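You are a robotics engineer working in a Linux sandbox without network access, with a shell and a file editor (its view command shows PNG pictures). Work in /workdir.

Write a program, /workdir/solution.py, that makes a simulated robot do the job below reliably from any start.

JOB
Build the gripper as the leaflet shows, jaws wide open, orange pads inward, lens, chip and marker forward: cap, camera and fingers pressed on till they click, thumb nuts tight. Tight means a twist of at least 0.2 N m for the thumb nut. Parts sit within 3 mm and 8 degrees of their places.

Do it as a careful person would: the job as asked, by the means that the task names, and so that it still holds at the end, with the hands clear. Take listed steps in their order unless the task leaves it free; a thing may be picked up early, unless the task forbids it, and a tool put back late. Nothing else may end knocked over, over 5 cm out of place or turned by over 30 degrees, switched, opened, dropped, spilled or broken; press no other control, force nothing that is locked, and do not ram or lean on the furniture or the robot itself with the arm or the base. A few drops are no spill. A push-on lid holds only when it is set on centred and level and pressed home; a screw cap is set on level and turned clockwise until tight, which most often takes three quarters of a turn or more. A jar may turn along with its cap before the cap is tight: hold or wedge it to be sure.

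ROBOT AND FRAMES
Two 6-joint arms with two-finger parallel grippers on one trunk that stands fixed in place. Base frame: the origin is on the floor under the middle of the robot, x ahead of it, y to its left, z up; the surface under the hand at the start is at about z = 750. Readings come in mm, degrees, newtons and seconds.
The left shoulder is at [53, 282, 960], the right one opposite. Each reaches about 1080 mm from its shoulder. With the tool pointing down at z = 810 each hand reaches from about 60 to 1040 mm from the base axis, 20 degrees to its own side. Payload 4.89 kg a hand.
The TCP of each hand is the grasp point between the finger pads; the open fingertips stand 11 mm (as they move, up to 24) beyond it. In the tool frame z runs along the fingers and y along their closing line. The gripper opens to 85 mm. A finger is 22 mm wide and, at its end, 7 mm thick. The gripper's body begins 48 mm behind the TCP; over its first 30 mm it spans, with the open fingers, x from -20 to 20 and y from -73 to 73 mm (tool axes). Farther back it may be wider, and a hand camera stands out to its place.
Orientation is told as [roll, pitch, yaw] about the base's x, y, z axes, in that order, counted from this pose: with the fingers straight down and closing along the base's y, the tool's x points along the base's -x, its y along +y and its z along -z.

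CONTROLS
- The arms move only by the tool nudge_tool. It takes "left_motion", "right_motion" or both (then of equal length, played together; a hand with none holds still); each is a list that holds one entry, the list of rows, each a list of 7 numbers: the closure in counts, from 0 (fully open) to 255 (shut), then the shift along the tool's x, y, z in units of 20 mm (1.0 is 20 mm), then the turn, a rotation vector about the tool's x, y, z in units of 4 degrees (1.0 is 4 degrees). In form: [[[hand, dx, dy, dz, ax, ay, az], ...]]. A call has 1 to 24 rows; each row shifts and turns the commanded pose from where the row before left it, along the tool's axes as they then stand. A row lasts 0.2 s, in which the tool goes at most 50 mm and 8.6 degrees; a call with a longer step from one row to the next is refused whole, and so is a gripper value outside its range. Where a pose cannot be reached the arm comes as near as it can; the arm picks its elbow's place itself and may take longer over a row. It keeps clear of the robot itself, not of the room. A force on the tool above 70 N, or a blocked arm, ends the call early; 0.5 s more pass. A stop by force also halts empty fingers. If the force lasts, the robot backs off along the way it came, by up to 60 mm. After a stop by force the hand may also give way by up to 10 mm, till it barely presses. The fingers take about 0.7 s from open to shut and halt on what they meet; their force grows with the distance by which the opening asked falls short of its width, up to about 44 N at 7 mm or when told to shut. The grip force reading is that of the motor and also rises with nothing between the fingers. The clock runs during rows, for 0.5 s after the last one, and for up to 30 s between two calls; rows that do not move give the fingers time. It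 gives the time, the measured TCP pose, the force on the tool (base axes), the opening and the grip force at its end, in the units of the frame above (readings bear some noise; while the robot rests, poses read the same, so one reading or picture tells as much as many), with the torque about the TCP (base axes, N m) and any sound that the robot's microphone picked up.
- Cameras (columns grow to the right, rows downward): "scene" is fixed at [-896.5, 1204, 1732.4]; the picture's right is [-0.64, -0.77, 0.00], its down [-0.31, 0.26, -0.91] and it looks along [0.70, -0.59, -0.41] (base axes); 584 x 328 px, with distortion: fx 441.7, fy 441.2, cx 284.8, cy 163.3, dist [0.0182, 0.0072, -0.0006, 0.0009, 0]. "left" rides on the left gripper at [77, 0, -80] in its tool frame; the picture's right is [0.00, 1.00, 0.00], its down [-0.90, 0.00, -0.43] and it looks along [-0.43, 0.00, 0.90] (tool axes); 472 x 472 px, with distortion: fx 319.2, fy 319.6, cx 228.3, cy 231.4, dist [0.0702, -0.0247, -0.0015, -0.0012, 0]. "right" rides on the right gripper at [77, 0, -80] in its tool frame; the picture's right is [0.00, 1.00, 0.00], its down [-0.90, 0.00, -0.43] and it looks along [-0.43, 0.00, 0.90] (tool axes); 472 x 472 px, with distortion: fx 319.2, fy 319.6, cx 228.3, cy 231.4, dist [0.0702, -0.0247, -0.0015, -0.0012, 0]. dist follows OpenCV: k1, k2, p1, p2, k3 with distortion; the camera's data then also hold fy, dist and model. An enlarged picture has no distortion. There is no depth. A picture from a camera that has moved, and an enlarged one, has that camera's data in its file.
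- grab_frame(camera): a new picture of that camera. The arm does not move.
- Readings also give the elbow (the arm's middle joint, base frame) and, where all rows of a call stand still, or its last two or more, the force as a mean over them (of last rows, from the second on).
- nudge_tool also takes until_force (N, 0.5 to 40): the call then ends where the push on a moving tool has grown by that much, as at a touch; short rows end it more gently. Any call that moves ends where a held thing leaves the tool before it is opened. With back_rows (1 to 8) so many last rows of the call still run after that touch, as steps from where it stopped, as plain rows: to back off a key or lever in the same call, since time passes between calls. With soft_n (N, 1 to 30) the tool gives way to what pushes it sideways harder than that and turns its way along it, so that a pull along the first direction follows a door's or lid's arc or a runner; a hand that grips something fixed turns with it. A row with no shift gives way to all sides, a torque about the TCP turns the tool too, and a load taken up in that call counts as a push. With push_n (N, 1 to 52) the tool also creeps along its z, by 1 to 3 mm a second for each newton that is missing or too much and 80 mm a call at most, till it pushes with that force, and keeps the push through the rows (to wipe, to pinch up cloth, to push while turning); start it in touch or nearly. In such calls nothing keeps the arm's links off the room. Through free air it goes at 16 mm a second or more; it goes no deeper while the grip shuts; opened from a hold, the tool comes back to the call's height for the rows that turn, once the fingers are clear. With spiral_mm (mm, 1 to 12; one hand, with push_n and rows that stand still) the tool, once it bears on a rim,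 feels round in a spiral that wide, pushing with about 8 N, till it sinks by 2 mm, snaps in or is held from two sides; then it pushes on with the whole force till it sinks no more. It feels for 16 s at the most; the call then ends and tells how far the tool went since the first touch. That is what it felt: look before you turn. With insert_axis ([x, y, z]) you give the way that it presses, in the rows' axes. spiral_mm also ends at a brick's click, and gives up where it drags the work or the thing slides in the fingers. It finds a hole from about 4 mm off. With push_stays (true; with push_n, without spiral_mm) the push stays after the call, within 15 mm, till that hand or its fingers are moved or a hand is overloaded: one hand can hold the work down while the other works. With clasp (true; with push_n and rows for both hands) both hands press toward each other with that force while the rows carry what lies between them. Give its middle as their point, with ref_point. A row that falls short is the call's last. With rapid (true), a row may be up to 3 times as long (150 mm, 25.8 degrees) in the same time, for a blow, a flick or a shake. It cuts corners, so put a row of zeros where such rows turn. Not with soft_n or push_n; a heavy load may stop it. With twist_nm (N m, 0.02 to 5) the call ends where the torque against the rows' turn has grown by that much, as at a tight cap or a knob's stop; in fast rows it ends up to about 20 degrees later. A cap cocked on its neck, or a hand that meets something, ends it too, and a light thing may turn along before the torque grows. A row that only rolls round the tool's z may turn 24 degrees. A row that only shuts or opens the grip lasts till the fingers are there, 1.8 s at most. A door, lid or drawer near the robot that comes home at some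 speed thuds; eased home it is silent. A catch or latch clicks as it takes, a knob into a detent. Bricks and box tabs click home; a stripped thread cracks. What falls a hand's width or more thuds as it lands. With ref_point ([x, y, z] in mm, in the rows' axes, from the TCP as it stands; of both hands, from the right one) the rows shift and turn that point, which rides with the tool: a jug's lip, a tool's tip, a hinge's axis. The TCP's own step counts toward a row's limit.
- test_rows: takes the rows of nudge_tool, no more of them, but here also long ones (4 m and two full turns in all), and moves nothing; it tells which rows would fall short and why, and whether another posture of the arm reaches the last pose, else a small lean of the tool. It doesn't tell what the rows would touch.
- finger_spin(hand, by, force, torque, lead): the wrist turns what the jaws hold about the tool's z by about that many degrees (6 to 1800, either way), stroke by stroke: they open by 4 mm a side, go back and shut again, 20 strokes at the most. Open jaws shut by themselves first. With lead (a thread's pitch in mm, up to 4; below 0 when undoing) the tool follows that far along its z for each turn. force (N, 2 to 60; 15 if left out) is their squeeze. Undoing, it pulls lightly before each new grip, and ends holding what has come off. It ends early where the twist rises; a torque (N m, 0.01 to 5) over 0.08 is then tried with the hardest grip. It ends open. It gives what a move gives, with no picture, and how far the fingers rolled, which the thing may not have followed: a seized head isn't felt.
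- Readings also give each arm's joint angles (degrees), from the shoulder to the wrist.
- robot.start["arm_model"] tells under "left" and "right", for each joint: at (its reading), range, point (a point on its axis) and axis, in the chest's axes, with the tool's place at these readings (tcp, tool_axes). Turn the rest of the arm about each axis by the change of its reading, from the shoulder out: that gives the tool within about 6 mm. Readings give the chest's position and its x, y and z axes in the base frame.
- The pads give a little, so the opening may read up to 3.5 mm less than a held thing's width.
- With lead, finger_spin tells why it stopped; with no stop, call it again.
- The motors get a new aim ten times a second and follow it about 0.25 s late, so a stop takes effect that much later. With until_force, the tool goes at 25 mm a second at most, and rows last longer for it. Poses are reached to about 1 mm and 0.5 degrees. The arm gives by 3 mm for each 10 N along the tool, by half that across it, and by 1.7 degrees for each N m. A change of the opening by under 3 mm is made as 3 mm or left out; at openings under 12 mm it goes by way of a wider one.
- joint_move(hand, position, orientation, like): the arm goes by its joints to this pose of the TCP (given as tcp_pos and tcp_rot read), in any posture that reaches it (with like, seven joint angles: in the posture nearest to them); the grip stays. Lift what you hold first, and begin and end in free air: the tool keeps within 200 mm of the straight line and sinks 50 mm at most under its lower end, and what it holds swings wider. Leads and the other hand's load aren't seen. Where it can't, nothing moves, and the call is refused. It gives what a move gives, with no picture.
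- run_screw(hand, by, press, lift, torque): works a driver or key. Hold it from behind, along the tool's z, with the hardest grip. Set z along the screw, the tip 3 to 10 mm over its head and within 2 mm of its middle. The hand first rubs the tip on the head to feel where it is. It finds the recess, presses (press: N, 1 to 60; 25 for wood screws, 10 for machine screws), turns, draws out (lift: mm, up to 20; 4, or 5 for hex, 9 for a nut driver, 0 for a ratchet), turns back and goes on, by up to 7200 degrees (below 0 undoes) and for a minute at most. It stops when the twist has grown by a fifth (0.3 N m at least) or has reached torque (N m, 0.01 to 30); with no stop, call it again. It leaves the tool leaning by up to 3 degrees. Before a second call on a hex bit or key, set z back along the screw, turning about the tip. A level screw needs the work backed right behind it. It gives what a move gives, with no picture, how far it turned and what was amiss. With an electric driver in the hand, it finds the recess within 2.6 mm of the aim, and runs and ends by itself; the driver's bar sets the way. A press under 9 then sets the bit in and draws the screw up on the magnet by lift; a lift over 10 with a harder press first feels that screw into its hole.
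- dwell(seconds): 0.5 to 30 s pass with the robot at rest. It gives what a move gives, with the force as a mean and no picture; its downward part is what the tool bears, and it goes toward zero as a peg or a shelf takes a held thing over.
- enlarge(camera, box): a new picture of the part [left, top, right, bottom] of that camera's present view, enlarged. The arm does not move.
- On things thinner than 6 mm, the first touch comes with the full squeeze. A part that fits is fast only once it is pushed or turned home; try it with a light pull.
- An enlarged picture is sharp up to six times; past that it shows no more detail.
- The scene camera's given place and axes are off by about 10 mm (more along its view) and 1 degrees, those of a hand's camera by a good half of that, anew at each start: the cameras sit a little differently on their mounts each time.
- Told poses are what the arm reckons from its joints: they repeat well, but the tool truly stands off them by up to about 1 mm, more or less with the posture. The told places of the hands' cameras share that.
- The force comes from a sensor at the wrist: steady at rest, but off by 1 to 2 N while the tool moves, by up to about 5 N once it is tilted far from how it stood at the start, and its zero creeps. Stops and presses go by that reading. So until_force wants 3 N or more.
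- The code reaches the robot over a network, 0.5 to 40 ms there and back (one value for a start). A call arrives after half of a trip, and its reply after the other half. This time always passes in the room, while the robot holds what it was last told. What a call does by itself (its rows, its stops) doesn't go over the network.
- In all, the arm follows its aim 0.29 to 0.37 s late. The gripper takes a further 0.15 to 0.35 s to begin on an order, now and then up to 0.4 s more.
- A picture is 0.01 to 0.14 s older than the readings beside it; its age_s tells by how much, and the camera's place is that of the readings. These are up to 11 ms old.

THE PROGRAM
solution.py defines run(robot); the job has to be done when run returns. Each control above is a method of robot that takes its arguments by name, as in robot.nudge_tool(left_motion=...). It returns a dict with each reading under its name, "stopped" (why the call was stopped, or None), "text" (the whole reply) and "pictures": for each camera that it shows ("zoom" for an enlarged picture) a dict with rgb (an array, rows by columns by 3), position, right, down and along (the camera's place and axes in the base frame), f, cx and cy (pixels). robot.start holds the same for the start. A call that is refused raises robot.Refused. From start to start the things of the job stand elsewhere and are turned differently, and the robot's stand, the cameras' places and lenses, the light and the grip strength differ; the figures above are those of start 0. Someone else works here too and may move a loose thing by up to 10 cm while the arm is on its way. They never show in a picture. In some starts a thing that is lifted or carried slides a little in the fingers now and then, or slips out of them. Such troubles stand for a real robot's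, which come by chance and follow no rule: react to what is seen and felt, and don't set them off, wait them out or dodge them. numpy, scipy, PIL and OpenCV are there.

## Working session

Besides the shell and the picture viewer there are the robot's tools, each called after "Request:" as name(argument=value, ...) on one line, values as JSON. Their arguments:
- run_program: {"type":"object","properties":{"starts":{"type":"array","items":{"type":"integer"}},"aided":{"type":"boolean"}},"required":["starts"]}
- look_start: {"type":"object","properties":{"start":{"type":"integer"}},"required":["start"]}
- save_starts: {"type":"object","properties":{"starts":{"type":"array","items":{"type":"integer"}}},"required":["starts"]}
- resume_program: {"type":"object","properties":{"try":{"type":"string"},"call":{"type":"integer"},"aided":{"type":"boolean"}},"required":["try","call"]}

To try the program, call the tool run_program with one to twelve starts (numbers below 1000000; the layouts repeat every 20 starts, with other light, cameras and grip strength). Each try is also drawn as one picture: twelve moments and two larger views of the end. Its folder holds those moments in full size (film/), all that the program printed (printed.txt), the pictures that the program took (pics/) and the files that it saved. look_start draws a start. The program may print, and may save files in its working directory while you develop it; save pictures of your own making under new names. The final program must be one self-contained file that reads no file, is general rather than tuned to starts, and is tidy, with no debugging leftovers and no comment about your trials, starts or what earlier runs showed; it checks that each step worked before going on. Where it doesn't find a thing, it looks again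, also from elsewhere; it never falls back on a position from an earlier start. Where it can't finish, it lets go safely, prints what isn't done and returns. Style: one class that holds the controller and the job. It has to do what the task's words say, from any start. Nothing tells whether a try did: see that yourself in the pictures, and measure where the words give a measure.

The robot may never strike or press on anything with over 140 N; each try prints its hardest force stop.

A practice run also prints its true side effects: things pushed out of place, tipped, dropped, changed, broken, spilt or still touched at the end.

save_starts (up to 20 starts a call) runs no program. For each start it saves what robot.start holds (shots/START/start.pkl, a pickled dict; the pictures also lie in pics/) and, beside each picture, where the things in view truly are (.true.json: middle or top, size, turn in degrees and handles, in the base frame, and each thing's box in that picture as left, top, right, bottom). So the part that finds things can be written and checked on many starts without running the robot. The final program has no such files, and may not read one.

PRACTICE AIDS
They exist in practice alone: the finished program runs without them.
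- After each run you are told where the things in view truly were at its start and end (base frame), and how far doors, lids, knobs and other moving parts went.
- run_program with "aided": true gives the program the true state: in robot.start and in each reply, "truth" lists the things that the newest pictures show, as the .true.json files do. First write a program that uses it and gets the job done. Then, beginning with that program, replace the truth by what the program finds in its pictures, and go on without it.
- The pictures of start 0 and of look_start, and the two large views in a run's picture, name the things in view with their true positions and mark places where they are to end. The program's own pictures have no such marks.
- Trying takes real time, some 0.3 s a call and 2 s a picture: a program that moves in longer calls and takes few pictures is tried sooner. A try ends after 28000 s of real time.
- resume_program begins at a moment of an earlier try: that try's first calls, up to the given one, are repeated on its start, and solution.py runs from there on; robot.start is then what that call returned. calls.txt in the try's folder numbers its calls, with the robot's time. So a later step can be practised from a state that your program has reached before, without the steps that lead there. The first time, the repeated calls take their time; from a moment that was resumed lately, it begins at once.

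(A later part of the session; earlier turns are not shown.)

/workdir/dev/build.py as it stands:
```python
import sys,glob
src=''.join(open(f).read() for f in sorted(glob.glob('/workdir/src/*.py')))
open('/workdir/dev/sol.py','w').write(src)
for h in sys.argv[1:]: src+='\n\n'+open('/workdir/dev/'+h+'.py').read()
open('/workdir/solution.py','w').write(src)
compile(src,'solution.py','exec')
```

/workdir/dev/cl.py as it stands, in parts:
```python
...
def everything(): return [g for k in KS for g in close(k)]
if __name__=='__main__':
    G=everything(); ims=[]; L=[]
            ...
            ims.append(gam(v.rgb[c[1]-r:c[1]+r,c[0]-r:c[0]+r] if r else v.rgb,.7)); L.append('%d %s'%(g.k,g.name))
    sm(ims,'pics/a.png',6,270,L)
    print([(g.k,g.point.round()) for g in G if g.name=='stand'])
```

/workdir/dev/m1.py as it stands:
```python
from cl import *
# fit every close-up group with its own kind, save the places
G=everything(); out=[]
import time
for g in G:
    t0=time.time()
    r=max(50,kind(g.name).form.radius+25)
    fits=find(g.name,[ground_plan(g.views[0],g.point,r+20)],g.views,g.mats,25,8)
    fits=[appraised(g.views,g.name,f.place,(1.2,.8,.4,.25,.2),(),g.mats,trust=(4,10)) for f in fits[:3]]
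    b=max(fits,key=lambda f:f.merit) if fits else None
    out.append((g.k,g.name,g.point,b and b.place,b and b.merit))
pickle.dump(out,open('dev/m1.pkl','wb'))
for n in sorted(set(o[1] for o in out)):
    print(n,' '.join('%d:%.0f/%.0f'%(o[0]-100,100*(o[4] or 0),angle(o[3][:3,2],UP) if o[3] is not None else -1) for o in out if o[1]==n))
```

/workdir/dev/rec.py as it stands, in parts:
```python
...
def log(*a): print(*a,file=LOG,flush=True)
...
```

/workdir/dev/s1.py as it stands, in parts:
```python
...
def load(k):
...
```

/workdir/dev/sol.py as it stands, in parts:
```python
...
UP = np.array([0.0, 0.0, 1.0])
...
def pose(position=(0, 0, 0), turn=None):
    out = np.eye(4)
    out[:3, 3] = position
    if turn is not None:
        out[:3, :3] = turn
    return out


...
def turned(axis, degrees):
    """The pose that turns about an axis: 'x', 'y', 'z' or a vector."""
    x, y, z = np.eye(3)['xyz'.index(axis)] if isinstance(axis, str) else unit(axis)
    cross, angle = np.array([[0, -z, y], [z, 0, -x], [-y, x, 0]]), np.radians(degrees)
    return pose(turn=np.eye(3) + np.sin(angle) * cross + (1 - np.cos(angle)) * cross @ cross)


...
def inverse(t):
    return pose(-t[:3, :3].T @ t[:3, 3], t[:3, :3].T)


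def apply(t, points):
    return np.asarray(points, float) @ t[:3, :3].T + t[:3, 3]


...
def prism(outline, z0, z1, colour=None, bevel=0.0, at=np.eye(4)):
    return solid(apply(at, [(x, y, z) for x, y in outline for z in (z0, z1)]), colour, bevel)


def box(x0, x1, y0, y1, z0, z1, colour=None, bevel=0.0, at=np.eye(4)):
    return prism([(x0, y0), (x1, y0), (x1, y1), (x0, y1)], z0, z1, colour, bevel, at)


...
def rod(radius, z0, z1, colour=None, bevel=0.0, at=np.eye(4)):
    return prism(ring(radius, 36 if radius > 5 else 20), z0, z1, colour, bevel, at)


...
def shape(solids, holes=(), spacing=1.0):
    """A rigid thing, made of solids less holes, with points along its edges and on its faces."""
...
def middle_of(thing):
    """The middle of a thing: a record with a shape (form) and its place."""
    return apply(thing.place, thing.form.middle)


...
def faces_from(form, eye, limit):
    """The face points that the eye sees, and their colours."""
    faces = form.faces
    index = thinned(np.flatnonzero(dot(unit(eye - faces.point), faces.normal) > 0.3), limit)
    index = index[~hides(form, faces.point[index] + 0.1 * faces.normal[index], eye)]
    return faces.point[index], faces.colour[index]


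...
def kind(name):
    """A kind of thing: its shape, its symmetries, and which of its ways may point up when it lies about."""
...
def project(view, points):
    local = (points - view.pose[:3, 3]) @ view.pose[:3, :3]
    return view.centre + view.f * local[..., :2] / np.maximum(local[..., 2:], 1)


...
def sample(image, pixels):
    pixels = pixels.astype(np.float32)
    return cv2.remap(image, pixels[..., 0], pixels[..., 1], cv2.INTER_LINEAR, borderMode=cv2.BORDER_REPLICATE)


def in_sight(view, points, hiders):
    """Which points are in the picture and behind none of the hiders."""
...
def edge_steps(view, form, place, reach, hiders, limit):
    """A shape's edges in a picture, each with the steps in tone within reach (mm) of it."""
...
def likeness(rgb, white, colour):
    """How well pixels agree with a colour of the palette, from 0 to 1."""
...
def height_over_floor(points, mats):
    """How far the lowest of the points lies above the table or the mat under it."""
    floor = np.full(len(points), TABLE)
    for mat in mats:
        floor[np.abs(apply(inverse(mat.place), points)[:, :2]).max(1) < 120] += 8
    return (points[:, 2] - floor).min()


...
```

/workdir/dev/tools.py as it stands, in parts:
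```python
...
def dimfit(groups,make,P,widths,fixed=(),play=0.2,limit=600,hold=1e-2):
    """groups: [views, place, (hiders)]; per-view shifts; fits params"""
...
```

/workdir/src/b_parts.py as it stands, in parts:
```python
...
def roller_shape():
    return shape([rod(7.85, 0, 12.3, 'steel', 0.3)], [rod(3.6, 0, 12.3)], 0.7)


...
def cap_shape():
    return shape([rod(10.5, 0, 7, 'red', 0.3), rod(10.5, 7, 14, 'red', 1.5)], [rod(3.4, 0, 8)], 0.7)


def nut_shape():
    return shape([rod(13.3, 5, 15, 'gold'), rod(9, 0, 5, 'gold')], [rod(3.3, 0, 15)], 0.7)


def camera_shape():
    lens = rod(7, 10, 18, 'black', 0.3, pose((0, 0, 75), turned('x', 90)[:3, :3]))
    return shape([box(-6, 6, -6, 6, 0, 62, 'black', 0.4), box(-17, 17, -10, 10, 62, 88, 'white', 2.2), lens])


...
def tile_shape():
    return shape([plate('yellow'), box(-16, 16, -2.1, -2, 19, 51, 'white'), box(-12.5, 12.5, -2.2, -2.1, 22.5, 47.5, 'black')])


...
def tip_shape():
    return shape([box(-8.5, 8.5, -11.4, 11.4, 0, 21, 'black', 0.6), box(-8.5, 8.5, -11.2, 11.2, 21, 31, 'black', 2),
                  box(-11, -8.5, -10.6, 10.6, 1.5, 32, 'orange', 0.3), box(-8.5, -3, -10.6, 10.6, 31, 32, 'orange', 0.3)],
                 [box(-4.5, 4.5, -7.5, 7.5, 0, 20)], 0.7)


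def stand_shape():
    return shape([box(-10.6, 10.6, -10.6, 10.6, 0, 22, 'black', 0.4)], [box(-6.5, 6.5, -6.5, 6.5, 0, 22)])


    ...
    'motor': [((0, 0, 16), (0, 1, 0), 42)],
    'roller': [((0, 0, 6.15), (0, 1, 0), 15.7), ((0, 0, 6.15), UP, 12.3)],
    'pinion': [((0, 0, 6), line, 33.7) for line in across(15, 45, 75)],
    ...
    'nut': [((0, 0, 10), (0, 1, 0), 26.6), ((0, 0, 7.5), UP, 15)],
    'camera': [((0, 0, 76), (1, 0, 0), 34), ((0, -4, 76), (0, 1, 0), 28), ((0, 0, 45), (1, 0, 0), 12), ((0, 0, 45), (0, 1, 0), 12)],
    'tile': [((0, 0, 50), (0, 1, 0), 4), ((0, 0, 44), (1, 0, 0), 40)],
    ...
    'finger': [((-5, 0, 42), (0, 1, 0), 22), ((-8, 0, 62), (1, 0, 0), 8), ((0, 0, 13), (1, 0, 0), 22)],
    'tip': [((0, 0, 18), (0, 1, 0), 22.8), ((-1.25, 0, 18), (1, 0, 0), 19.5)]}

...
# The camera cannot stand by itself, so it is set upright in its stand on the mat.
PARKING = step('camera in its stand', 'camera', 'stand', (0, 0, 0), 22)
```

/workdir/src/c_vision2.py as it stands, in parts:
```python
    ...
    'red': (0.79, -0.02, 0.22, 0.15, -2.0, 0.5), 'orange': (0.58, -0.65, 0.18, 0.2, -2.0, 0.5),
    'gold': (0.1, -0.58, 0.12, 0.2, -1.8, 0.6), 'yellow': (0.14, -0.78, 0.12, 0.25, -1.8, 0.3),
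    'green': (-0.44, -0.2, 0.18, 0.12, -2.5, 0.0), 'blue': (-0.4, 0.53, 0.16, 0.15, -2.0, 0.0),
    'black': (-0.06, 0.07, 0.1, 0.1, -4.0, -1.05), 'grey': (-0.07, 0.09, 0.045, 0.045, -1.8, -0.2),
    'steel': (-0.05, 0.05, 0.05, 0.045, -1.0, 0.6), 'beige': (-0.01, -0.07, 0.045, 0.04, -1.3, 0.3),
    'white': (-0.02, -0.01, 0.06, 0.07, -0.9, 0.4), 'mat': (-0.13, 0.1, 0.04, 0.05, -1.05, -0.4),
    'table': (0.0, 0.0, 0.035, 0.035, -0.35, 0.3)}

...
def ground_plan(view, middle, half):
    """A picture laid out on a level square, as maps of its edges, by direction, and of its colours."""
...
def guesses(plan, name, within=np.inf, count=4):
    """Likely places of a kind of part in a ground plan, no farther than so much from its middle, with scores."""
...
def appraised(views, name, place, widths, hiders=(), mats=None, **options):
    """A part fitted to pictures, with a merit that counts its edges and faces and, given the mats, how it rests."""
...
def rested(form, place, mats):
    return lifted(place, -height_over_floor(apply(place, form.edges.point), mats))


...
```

```bash
cd /workdir && cat > dev/m2.py <<'EOF'
from cl import *
G=everything(); M=pickle.load(open('dev/m1.pkl','rb'))
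for g,m in zip(G,M): g.place,g.merit=m[3],m[4]
def crop(v,form,place,size=420,pad=1.15,ov=True,g=.6):
    c=project(v,apply(place,form.middle)); s=v.f/np.linalg.norm(v.pose[:3,3]-apply(place,form.middle)); r=form.radius*s*pad; k=size/(2*r)
    A=np.array([[k,0,size/2-k*c[0]],[0,k,size/2-k*c[1]]]); im=cv2.warpAffine(gam(v.rgb,g).astype(np.uint8),A,(size,size),flags=cv2.INTER_CUBIC)
    e=edge_steps(v,form,place,1,(),3000) if ov else None
    if e:
        for u,w in e.pixels@A[:,:2].T+A[:,2]: cv2.circle(im,(int(u*16),int(w*16)),11,(255,0,0),-1,cv2.LINE_AA,4)
    return im
def pick(n,k,i=0): return [g for g in G if g.name==n and g.k==k][i]
def show(sel,cols=6,size=330,**kw):
    ims=[];L=[]
    for g in sel:
        for v in g.views: ims.append(crop(v,kind(g.name).form,g.place,size,**kw)); L.append('%d %s'%(g.k,g.name))
    sm(ims,'pics/a.png',cols,size,L)
if __name__=='__main__':
    show([pick(*((a.split(':')[0],)+tuple(map(int,a.split(':')[1:])))) for a in sys.argv[1:]])
EOF
python3 dev/m2.py camera:108 camera:109 camera:113 camera:118 stand:108 stand:109 tile:108 card:108
```

```text
(no output)
```

View /workdir/pics/a.png

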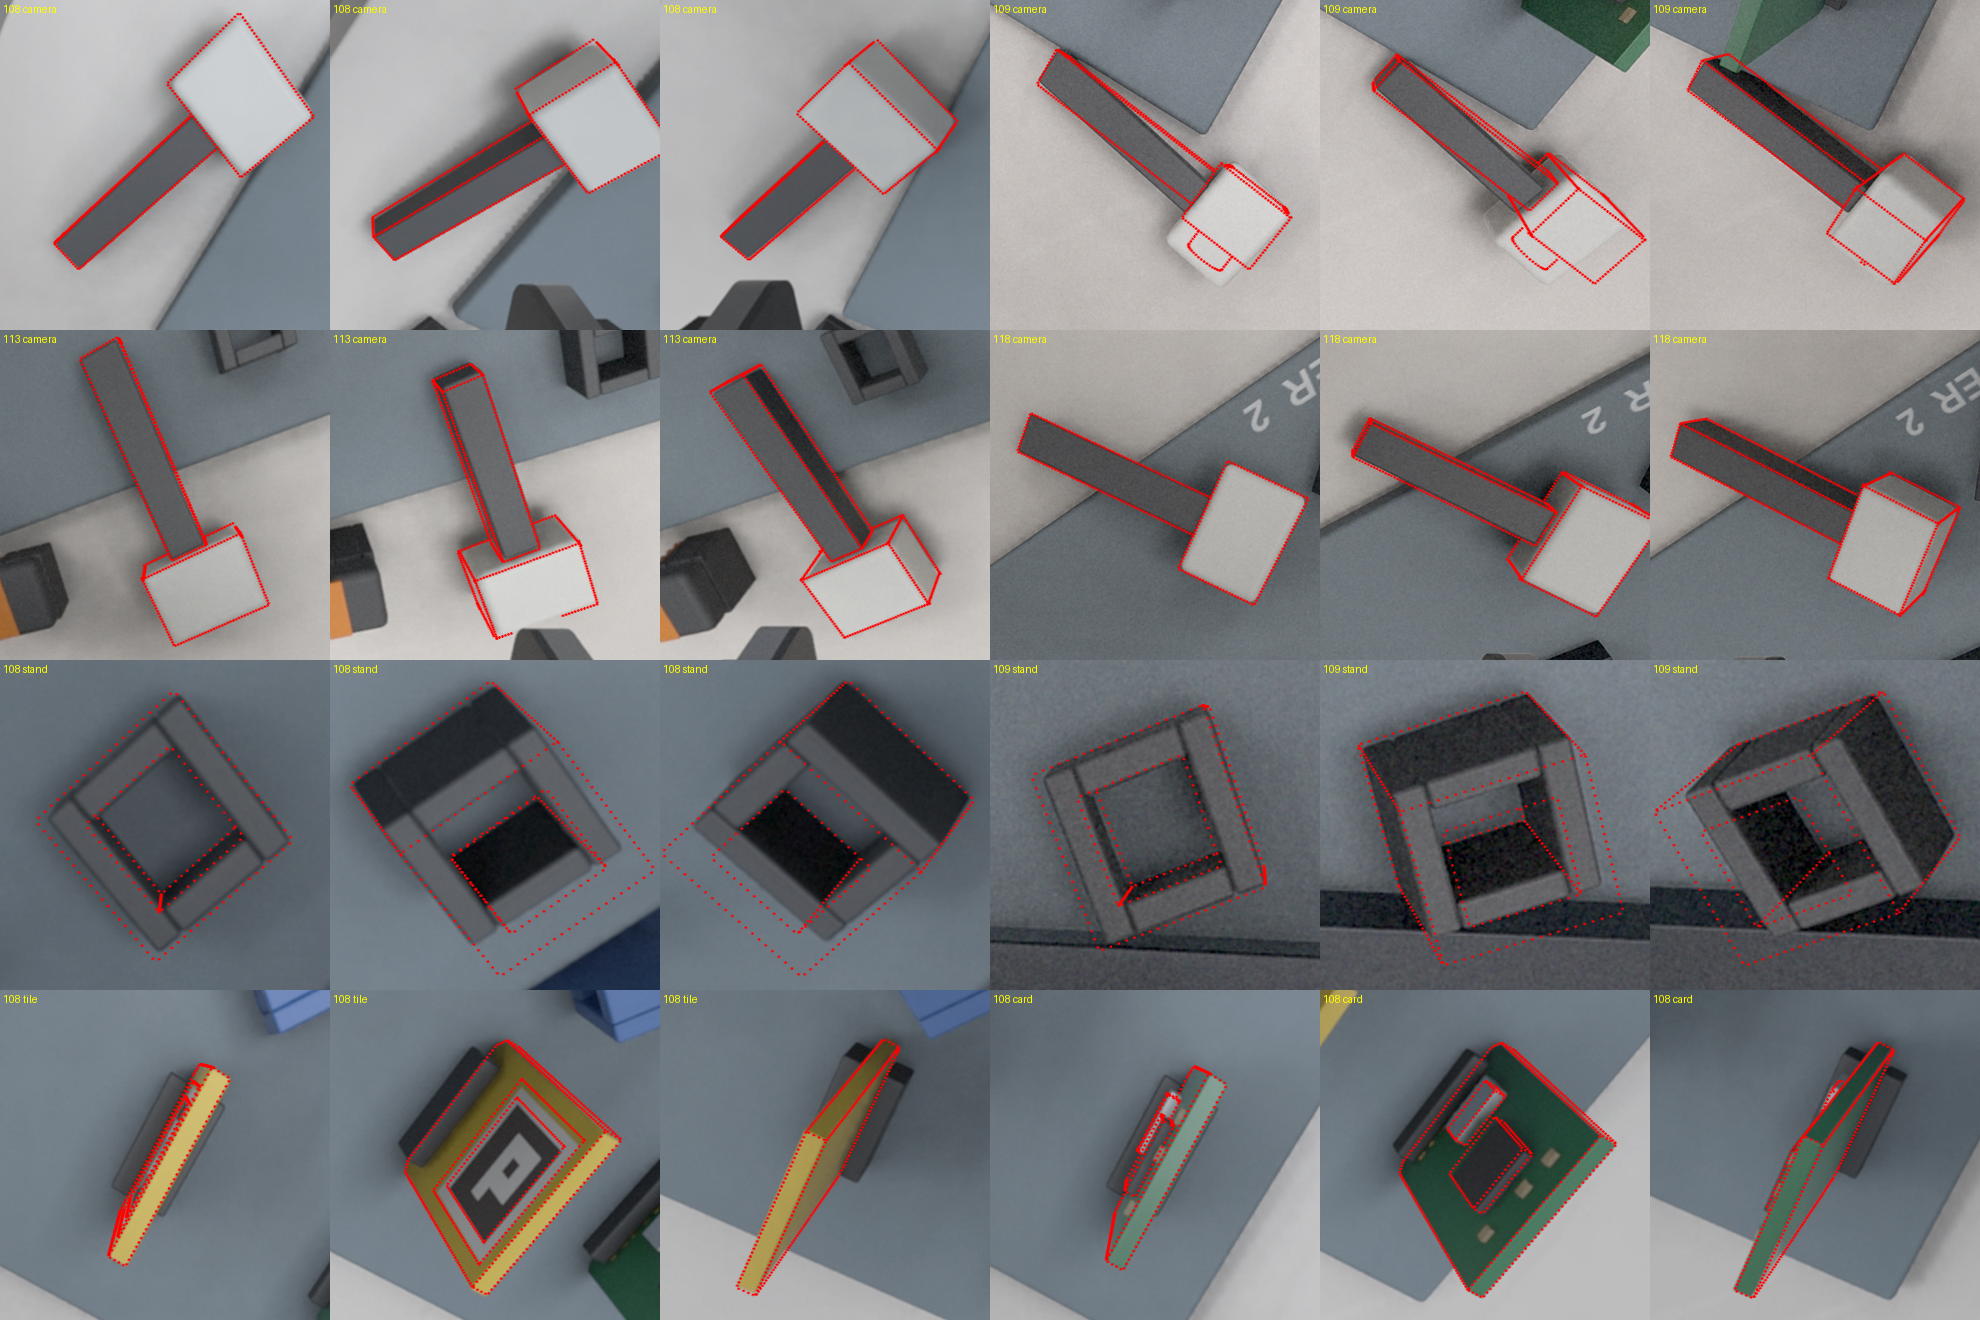

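```bash
cd /workdir && cat > dev/m3.py <<'EOF'
from m2 import *
def grp(n,lo=.4,cond=lambda g:True): return [[g.views,g.place,[t for t in g.things if t.name not in('mat',n) ]] for g in G if g.name==n and g.merit and g.merit>lo and cond(g)]
def floors(n,GG,form): print('  floor',np.array([height_over_floor(apply(g[1],form.edges.point),[x for x in G if x.views is g[0]][0].mats) for g in GG]))
W=(1.5,1,.6,.4,.3,.2,.2)
if 'stand' in sys.argv:
    GG=grp('stand',.1)
    for g in GG: g[1]=pose((*g[1][:2,3],758))@turned('z',np.degrees(np.arctan2(g[1][1,0],g[1][0,0])))
    mk_=lambda p:shape([box(-p.a,p.a,-p.a,p.a,0,p.h,'black',.4)],[box(-p.b,p.b,-p.b,p.b,0,p.h)])
    P=dimfit(GG,mk_,dict(a=10.6,b=6.5,h=16),(2,)+W); floors('stand',GG,mk_(NS(P)))
if 'nut' in sys.argv:
    GG=grp('nut'); mk_=lambda p:shape([rod(p.r,p.z,p.h,'gold'),rod(p.q,0,p.z,'gold')],[rod(p.b,0,p.h)],.7)
    P=dimfit(GG,mk_,dict(r=13.3,z=5,h=15,q=8,b=3.3),W); floors('nut',GG,mk_(NS(P)))
if 'cap' in sys.argv:
    GG=grp('cap'); mk_=lambda p:shape([rod(p.r,0,7,'red',.3),rod(p.r,7,p.h,'red',1.5)],[rod(p.b,0,8)],.7)
    P=dimfit(GG,mk_,dict(r=10.5,h=14,b=3.4),W); floors('cap',GG,mk_(NS(P)))
if 'roller' in sys.argv:
    GG=grp('roller'); mk_=lambda p:shape([rod(p.r,0,p.h,'steel',.3)],[rod(p.b,0,p.h)],.7)
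    P=dimfit(GG,mk_,dict(r=7.85,h=12.3,b=3.6),W); floors('roller',GG,mk_(NS(P)))
if 'camera' in sys.argv:
    GG=grp('camera',.45); mk_=lambda p:shape([box(-p.a,p.a,-p.a,p.a,0,p.z,'black',.4),box(-p.w,p.w,-p.d,p.e,p.z,p.h,'white',2.2),rod(7,10,18,'black',.3,pose((0,0,75),turned('x',90)[:3,:3]))])
    P=dimfit(GG,mk_,dict(a=6,z=62,w=17,d=10,e=10,h=88),W); floors('camera',GG,mk_(NS(P)))
if 'tip' in sys.argv:
    GG=grp('tip'); mk_=lambda p:shape([box(-p.a,p.a,-p.b,p.b,0,p.z,'black',.6),box(-p.a,p.c,-p.d,p.d,p.z,p.h,'black',2),box(-p.o,-p.a,-p.e,p.e,p.z0,p.z1,'orange',.3),box(-p.a,-p.t,-p.e,p.e,p.h,p.z1,'orange',.3)],[box(-p.u,p.u,-p.v,p.v,0,20)],.7)
    P=dimfit(GG,mk_,dict(a=8.5,b=11.4,z=21,c=8.5,d=11.2,h=31,o=11,e=10.6,z0=1.5,z1=32,t=3,u=4.5,v=7.5),W); floors('tip',GG,mk_(NS(P)))
if 'tile' in sys.argv:
    for n in 'tile','card':
        GG=grp(n); mk_=lambda p:shape([prism([(-17.5,0),(17.5,0),(p.w,2.5),(p.w,p.h),(-p.w,p.h),(-p.w,2.5)],-p.t,p.t,'green',.3,turned('x',90))])
        P=dimfit(GG,mk_,dict(w=20,h=54,t=2),W); floors(n,GG,mk_(NS(P)))
EOF
python3 dev/m3.py stand nut cap roller camera tip tile; python3 dev/m2.py tip:102:1 tip:108:0 tip:116:1 tip:109 nut:113 nut:116:1 nut:102 cap:116
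```

```text
score 0.58 a=10.48 b=6.73 h=13.80
  floor [0.49 0.31 8.19 7.87]
score 0.86 r=13.29 z=4.81 h=14.85 q=7.96 b=3.23
  floor [ 0.64  0.4   0.48 -0.1   0.74  0.34  0.83  0.66  0.63  1.06  1.51  0.93]
score 0.91 r=10.42 h=13.78 b=3.27
  floor [ 0.42  0.29  0.48  0.3  -0.29  0.73  0.45]
score 0.80 r=7.87 h=12.35 b=3.31
  floor [ 0.52  1.12 -0.06  0.56 -0.11  0.22  0.57  0.08 -0.15  0.15  0.04  0.23  0.55  0.1 ]
score 0.75 a=5.85 z=61.79 w=16.81 d=9.67 e=9.10 h=87.71
  floor [-1.47 -1.77 -1.33 -1.31 -1.11 -1.22]
score 0.76 a=8.29 b=11.25 z=20.82 c=8.29 d=11.18 h=31.88 o=11.78 e=10.49 z0=0.96 z1=31.93 t=4.02 u=4.62 v=7.62
  floor [0.31 0.02 0.3  0.19 0.36 0.82 0.62 0.81 0.28 0.75 0.19 0.29 0.24 0.54]
score 0.86 w=19.85 h=54.50 t=2.00
  floor [ 0.08  0.27 -0.05 -0.55 -0.42 -0.17]
score 0.80 w=19.88 h=53.94 t=1.94
  floor [0.64 0.41 0.58 0.58 0.49 0.6 ]
```

View /workdir/pics/a.png

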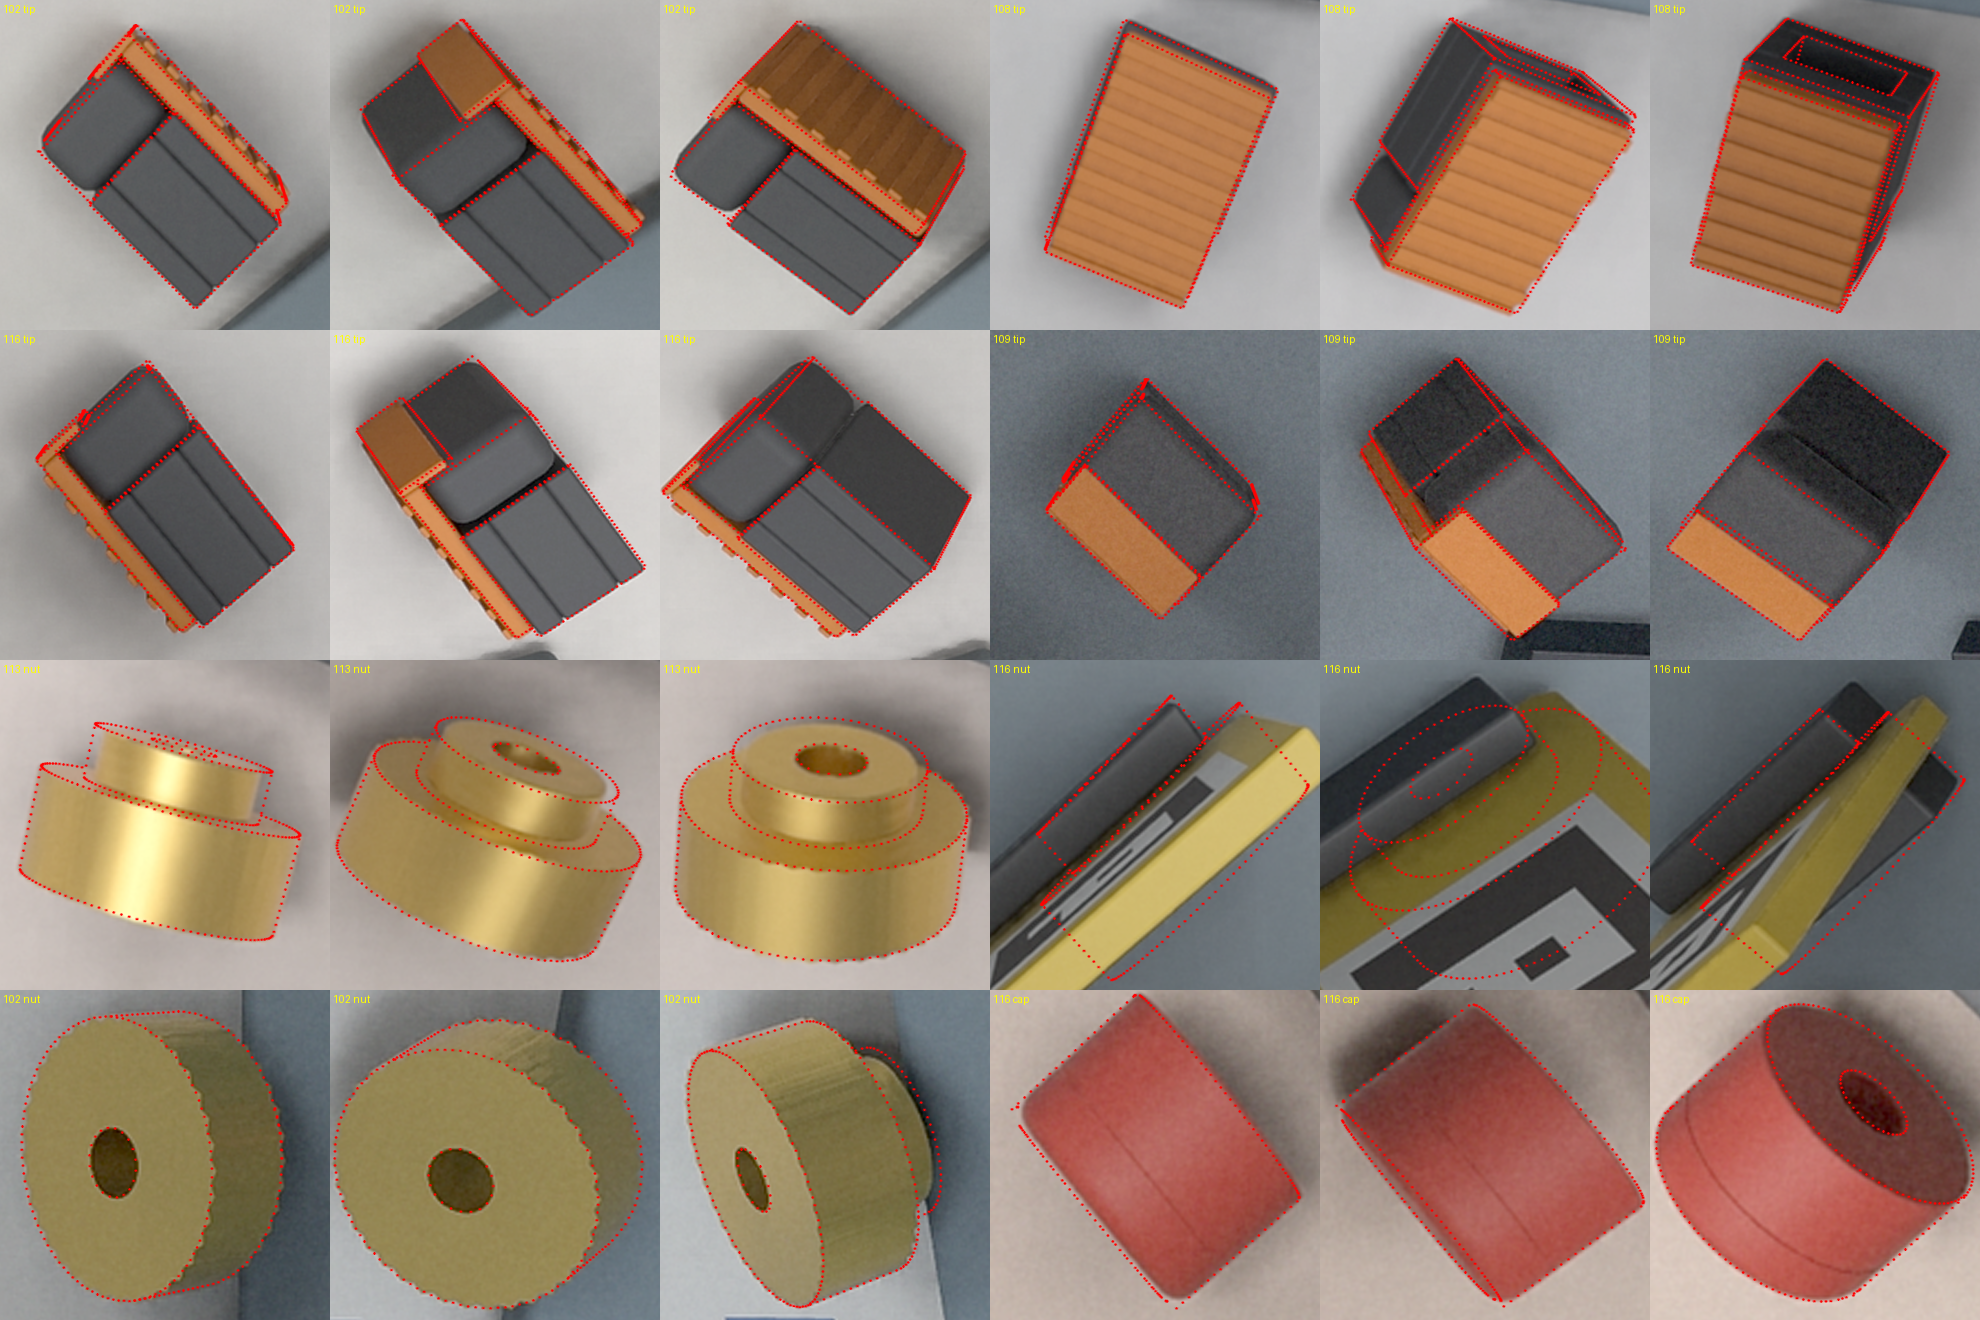

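```bash
cd /workdir && python3 - <<'EOF'
import re
p='src/b_parts.py'; s=open(p).read()
def rep(a,b):
    global s
    assert a in s,a
    s=s.replace(a,b)
rep("shape([rod(7.85, 0, 12.3, 'steel', 0.3)], [rod(3.6, 0, 12.3)], 0.7)","shape([rod(7.9, 0, 12.4, 'steel', 0.3)], [rod(3.3, 0, 12.4)], 0.7)")
rep("[rod(3.4, 0, 8)], 0.7)","[rod(3.25, 0, 8)], 0.7)")
rep("shape([rod(13.3, 5, 15, 'gold'), rod(9, 0, 5, 'gold')], [rod(3.3, 0, 15)], 0.7)","shape([rod(13.3, 5, 15, 'gold'), rod(8, 0, 5, 'gold')], [rod(3.2, 0, 15)], 0.7)")
rep("lens = rod(7, 10, 18, 'black'","lens = rod(7, 9.5, 16.3, 'black'")
rep("box(-17, 17, -10, 10, 62, 88, 'white', 2.2)","box(-17, 17, -9.5, 9.5, 62, 88, 'white', 2.2)")
rep("""    return shape([box(-8.5, 8.5, -11.4, 11.4, 0, 21, 'black', 0.6), box(-8.5, 8.5, -11.2, 11.2, 21, 31, 'black', 2),
                  box(-11, -8.5, -10.6, 10.6, 1.5, 32, 'orange', 0.3), box(-8.5, -3, -10.6, 10.6, 31, 32, 'orange', 0.3)],
                 [box(-4.5, 4.5, -7.5, 7.5, 0, 20)], 0.7)""","""    return shape([box(-8.4, 8.4, -11.4, 11.4, 0, 21, 'black', 0.6), box(-8.4, 8.4, -11.3, 11.3, 21, 31.8, 'black', 2),
                  box(-11.7, -8.4, -10.5, 10.5, 1, 32, 'orange', 0.3), box(-8.4, -4, -10.5, 10.5, 31.8, 32, 'orange')],
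                 [box(-4.5, 4.5, -7.5, 7.5, 0, 20)], 0.7)""")
rep("""    return shape([box(-10.6, 10.6, -10.6, 10.6, 0, 22, 'black', 0.4)], [box(-6.5, 6.5, -6.5, 6.5, 0, 22)])
""","""    return shape([box(-10.6, 10.6, -10.6, 10.6, 0, 14, 'black', 0.4)], [box(-6.6, 6.6, -6.6, 6.6, 0, 14)])


@lru_cache(None)
def rails_shape():
    \"\"\"The rails on the mat between which a card stands.\"\"\"
    return shape([box(-15, 15, 2.6 * side, 7.5 * side, 0, 11, 'black') for side in (1, -1)], spacing=2)
""")
rep("(0, 0, 0), 22)","(0, 0, 0), 14)")
rep("((0, 0, 6.15), (0, 1, 0), 15.7), ((0, 0, 6.15), UP, 12.3)","((0, 0, 6.2), (0, 1, 0), 15.8), ((0, 0, 6.2), UP, 12.4)")
rep("((0, -4, 76), (0, 1, 0), 28)","((0, -3.4, 76), (0, 1, 0), 25.8)")
rep("((-1.25, 0, 18), (1, 0, 0), 19.5)","((-1.65, 0, 18), (1, 0, 0), 20.1)")
open(p,'w').write(s)
EOF
python3 dev/build.py rec h_steps; python3 dev/m1.py > /tmp/m1.txt; cat > dev/m4.py <<'EOF'
from m2 import *
from collections import defaultdict
S=defaultdict(list)
for g in G:
    if g.merit and g.merit>.38:
        form=kind(g.name).form
        for v in g.views:
            eye=apply(inverse(g.place),v.pose[:3,3]); p,c=faces_from(form,eye,300); k=in_sight(v,apply(g.place,p),[t for t in g.things if t.name not in('mat',g.name)])
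            if not k.any(): continue
            rgb=sample(v.soft,project(v,apply(g.place,p[k]))[None])[0]; L=np.log(rgb+8.)-v.white
            for col in set(c[k]): q=L[c[k]==col]; S[g.name,col].append(np.c_[q[:,0]-q[:,1],q[:,2]-q[:,1],q.mean(1),likeness(rgb[c[k]==col],v.white,col)])
for k in sorted(S):
    q=np.vstack(S[k]); print('%-7s %-7s'%k,'%5d'%len(q),*np.percentile(q[:,:3],[5,50,95],axis=0).T,'like %.2f'%q[:,3].mean())
EOF
python3 dev/m4.py; cat /tmp/m1.txt | grep -E "camera|stand|nut|tip|roller"
```

```text
camera  black    2302 [-0.08 -0.04 -0.01] [0.01 0.06 0.09] [-1.94 -1.3  -0.96] like 0.89
camera  white    2884 [-0.06 -0.03 -0.  ] [-0.02  0.    0.03] [-1.08 -0.21  0.09] like 0.88
cap     red      5216 [0.39 0.82 1.  ] [-0.08 -0.03  0.04] [-1.64 -0.97 -0.6 ] like 0.81
card    black     449 [-0.35 -0.05  0.03] [-0.22  0.03  0.08] [-2.33 -1.97 -1.18] like 0.69
card    green    2535 [-0.81 -0.62 -0.05] [-0.4  -0.28  0.03] [-2.13 -1.77 -0.78] like 0.34
card    steel     200 [-0.24 -0.13 -0.05] [-0.09  0.04  0.11] [-1.56 -1.12 -0.4 ] like 0.33
cover   black   12451 [-0.14 -0.08 -0.04] [0.07 0.11 0.14] [-2.17 -1.42 -1.08] like 0.84
finger  blue    11073 [-0.5  -0.38 -0.2 ] [0.32 0.52 0.59] [-1.84 -0.93 -0.67] like 0.83
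motor   black     614 [-0.12 -0.04  0.03] [-0.02  0.05  0.11] [-2.17 -1.73 -1.21] like 0.79
motor   steel    4583 [-0.09 -0.05 -0.02] [0.01 0.05 0.07] [-0.92 -0.18  0.23] like 0.89
nut     gold    10614 [0.03 0.14 0.19] [-0.71 -0.65 -0.43] [-1.32 -0.43  0.01] like 0.80
pinion  gold     4721 [0.02 0.14 0.23] [-0.75 -0.65 -0.43] [-1.52 -0.46  0.09] like 0.78
rack    beige   11720 [-0.04 -0.01  0.02] [-0.12 -0.07 -0.04] [-1.13 -0.23  0.04] like 0.84
roller  steel    6281 [-0.18 -0.05 -0.  ] [-0.    0.05  0.13] [-1.2  -0.48  0.24] like 0.62
stand   black     698 [-0.14 -0.06 -0.03] [0.02 0.07 0.13] [-2.34 -1.46 -1.06] like 0.90
tile    black     164 [-0.03 -0.    0.08] [-0.04  0.    0.03] [-2.02 -1.62 -0.47] like 0.32
tile    white     108 [-0.03 -0.01  0.17] [-1.02 -0.01  0.02] [-1.31 -0.68 -0.4 ] like 0.55
tile    yellow   2312 [-0.03  0.15  0.18] [-1.14 -0.85  0.03] [-1.9  -1.21 -0.4 ] like 0.47
tip     black    8417 [-0.11 -0.04  0.08] [-0.04  0.05  0.1 ] [-2.43 -1.59 -1.11] like 0.82
tip     orange   3225 [0.37 0.61 0.65] [-0.86 -0.73 -0.22] [-1.69 -0.81 -0.64] like 0.77
camera 2:66/82 8:72/81 9:38/80 13:54/89 16:68/90 18:73/75 19:69/89
nut 2:63/44 2:81/1 8:79/1 8:59/46 9:81/1 9:81/1 13:50/89 13:81/1 16:78/1 16:11/95 18:78/1 18:77/1 19:76/1 19:76/1
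roller 2:58/0 2:44/90 8:62/1 8:47/90 9:61/1 9:80/0 13:75/0 13:62/2 16:62/1 16:49/37 18:59/3 18:45/89 18:25/2 19:58/3 19:57/2
stand 8:75/0 9:75/1 13:17/21 18:20/9
tip 2:74/1 2:57/91 8:46/91 8:67/1 9:73/0 9:70/1 13:67/1 13:60/1 16:69/0 16:58/90 18:72/1 18:74/1 19:63/1 19:77/0
```

```bash
cd /workdir && python3 - <<'EOF'
p='src/c_vision2.py'; s=open(p).read()
def rep(a,b):
    global s
    assert a in s,a
    s=s.replace(a,b)
rep("'yellow': (0.14, -0.78, 0.12, 0.25, -1.8, 0.3)","'yellow': (0.14, -0.82, 0.1, 0.3, -2.1, 0.4)")
rep("'green': (-0.44, -0.2, 0.18, 0.12, -2.5, 0.0)","'green': (-0.55, -0.25, 0.22, 0.12, -2.5, 0.0)")
rep("'steel': (-0.05, 0.05, 0.05, 0.045, -1.0, 0.6)","'steel': (-0.06, 0.055, 0.06, 0.05, -1.2, 0.6)")
rep("'white': (-0.02, -0.01, 0.06, 0.07, -0.9, 0.4), 'mat'","'white': (-0.02, 0.0, 0.06, 0.06, -1.1, 0.4), 'mat'")
rep("    'table': (0.0, 0.0, 0.035, 0.035, -0.35, 0.3)}","    'print': (-0.01, 0.0, 0.06, 0.06, -3.0, 0.2)}")
open(p,'w').write(s)
p='src/b_parts.py'; s=open(p).read()
rep("22.5, 47.5, 'black')","22.5, 47.5, 'print')")
open(p,'w').write(s)
EOF
grep -n "'table'" src/*.py; python3 dev/build.py rec h_steps; cat > dev/m5.py <<'EOF'
from m2 import *
g=pick('camera',109); r=max(50,kind(g.name).form.radius+25); plan=ground_plan(g.views[0],g.point,r+20)
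for sc,p in guesses(plan,'camera',25): 
    p=rested(kind('camera').form,p,g.mats)
    f=appraised(g.views,'camera',p,(2.5,1.5,1,.6,.4),(),g.mats,trust=(6,15),play=.4,limit=250)
    print('%.2f'%sc,p[2,:3],apply(p,kind('camera').form.middle),'->%.2f'%f.merit,f.place[2,:3],middle_of(f))
sm([crop(v,kind('camera').form,g.place,500,1.3,False,1) for v in g.views],'pics/a.png',3,500)
EOF
python3 dev/m5.py
```

```text
0.73 [0.   0.97 0.24] [ 810.41 -451.98  763.19] ->0.50 [-0.    0.99  0.15] [ 811.4  -453.03  758.17]
0.60 [-1.  0.  0.] [ 804.01 -453.3   767.  ] ->0.22 [-1.   -0.03  0.07] [ 808.19 -456.1   760.65]
0.59 [ 0.   -1.    0.07] [ 808.48 -451.57  770.45] ->0.38 [ 0.   -0.99  0.15] [ 810.42 -452.81  765.01]
0.58 [1. 0. 0.] [ 808.83 -449.14  767.  ] ->0.43 [0.99 0.   0.17] [ 811.26 -449.36  762.19]
0.52 [-0.  0.  1.] [ 814.69 -447.74  794.  ] ->0.16 [0.   0.05 1.  ] [ 815.11 -447.55  795.04]
0.51 [ 0.   -1.    0.07] [ 800.98 -451.57  770.45] ->0.16 [ 0.02 -0.99  0.14] [ 804.23 -451.41  764.7 ]
0.50 [1. 0. 0.] [ 800.74 -446.54  767.  ] ->0.21 [0.99 0.16 0.03] [ 801.25 -445.41  767.46]
0.48 [0.   0.97 0.24] [ 810.72 -443.02  771.19] ->0.17 [-0.05  0.99  0.11] [ 810.07 -443.79  769.8 ]
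0.47 [-1.  0.  0.] [ 796.69 -450.82  767.  ] ->0.18 [-0.99 -0.14  0.09] [ 797.24 -451.98  764.5 ]
0.47 [1. 0. 0.] [ 789.76 -445.95  767.  ] ->0.22 [ 1.   -0.03 -0.02] [ 789.3  -444.99  767.63]
0.47 [-1.  0.  0.] [ 789.19 -450.82  767.  ] ->0.15 [-0.99 -0.12  0.09] [ 788.63 -450.94  764.28]
0.46 [-0.  0.  1.] [ 814.47 -446.89  802.  ] ->0.11 [-0.01  0.03  1.  ] [ 814.76 -446.24  799.45]
0.46 [0.   0.97 0.24] [ 787.91 -448.23  771.19] ->0.20 [-0.04  0.97  0.22] [ 784.42 -447.12  768.45]
0.46 [0.   0.97 0.24] [ 803.03 -451.24  771.19] ->0.27 [-0.12  0.98  0.13] [ 803.66 -451.04  770.28]
0.46 [ 0.   -1.    0.07] [ 815.98 -455.32  762.45] ->0.38 [ 0.01 -0.99  0.15] [ 810.45 -452.85  764.91]
0.44 [ 0.   -1.    0.07] [ 785.9  -448.74  769.61] ->0.19 [ 0.04 -1.    0.04] [ 784.13 -447.79  766.96]
0.44 [-1.  0.  0.] [ 804.37 -447.69  767.  ] ->0.16 [-1.    0.02 -0.02] [ 805.31 -448.49  762.71]
0.43 [1. 0. 0.] [ 781.99 -446.54  767.  ] ->0.20 [ 1.   -0.09  0.02] [ 783.75 -444.72  766.96]
0.41 [-0.  0.  1.] [ 824.62 -441.4   794.  ] ->0.05 [ 0.03 -0.02  1.  ] [ 823.29 -443.17  791.49]
0.40 [-0.  0.  1.] [ 799.96 -447.74  794.  ] ->0.20 [-0.02  0.02  1.  ] [ 800.35 -446.66  795.98]
```

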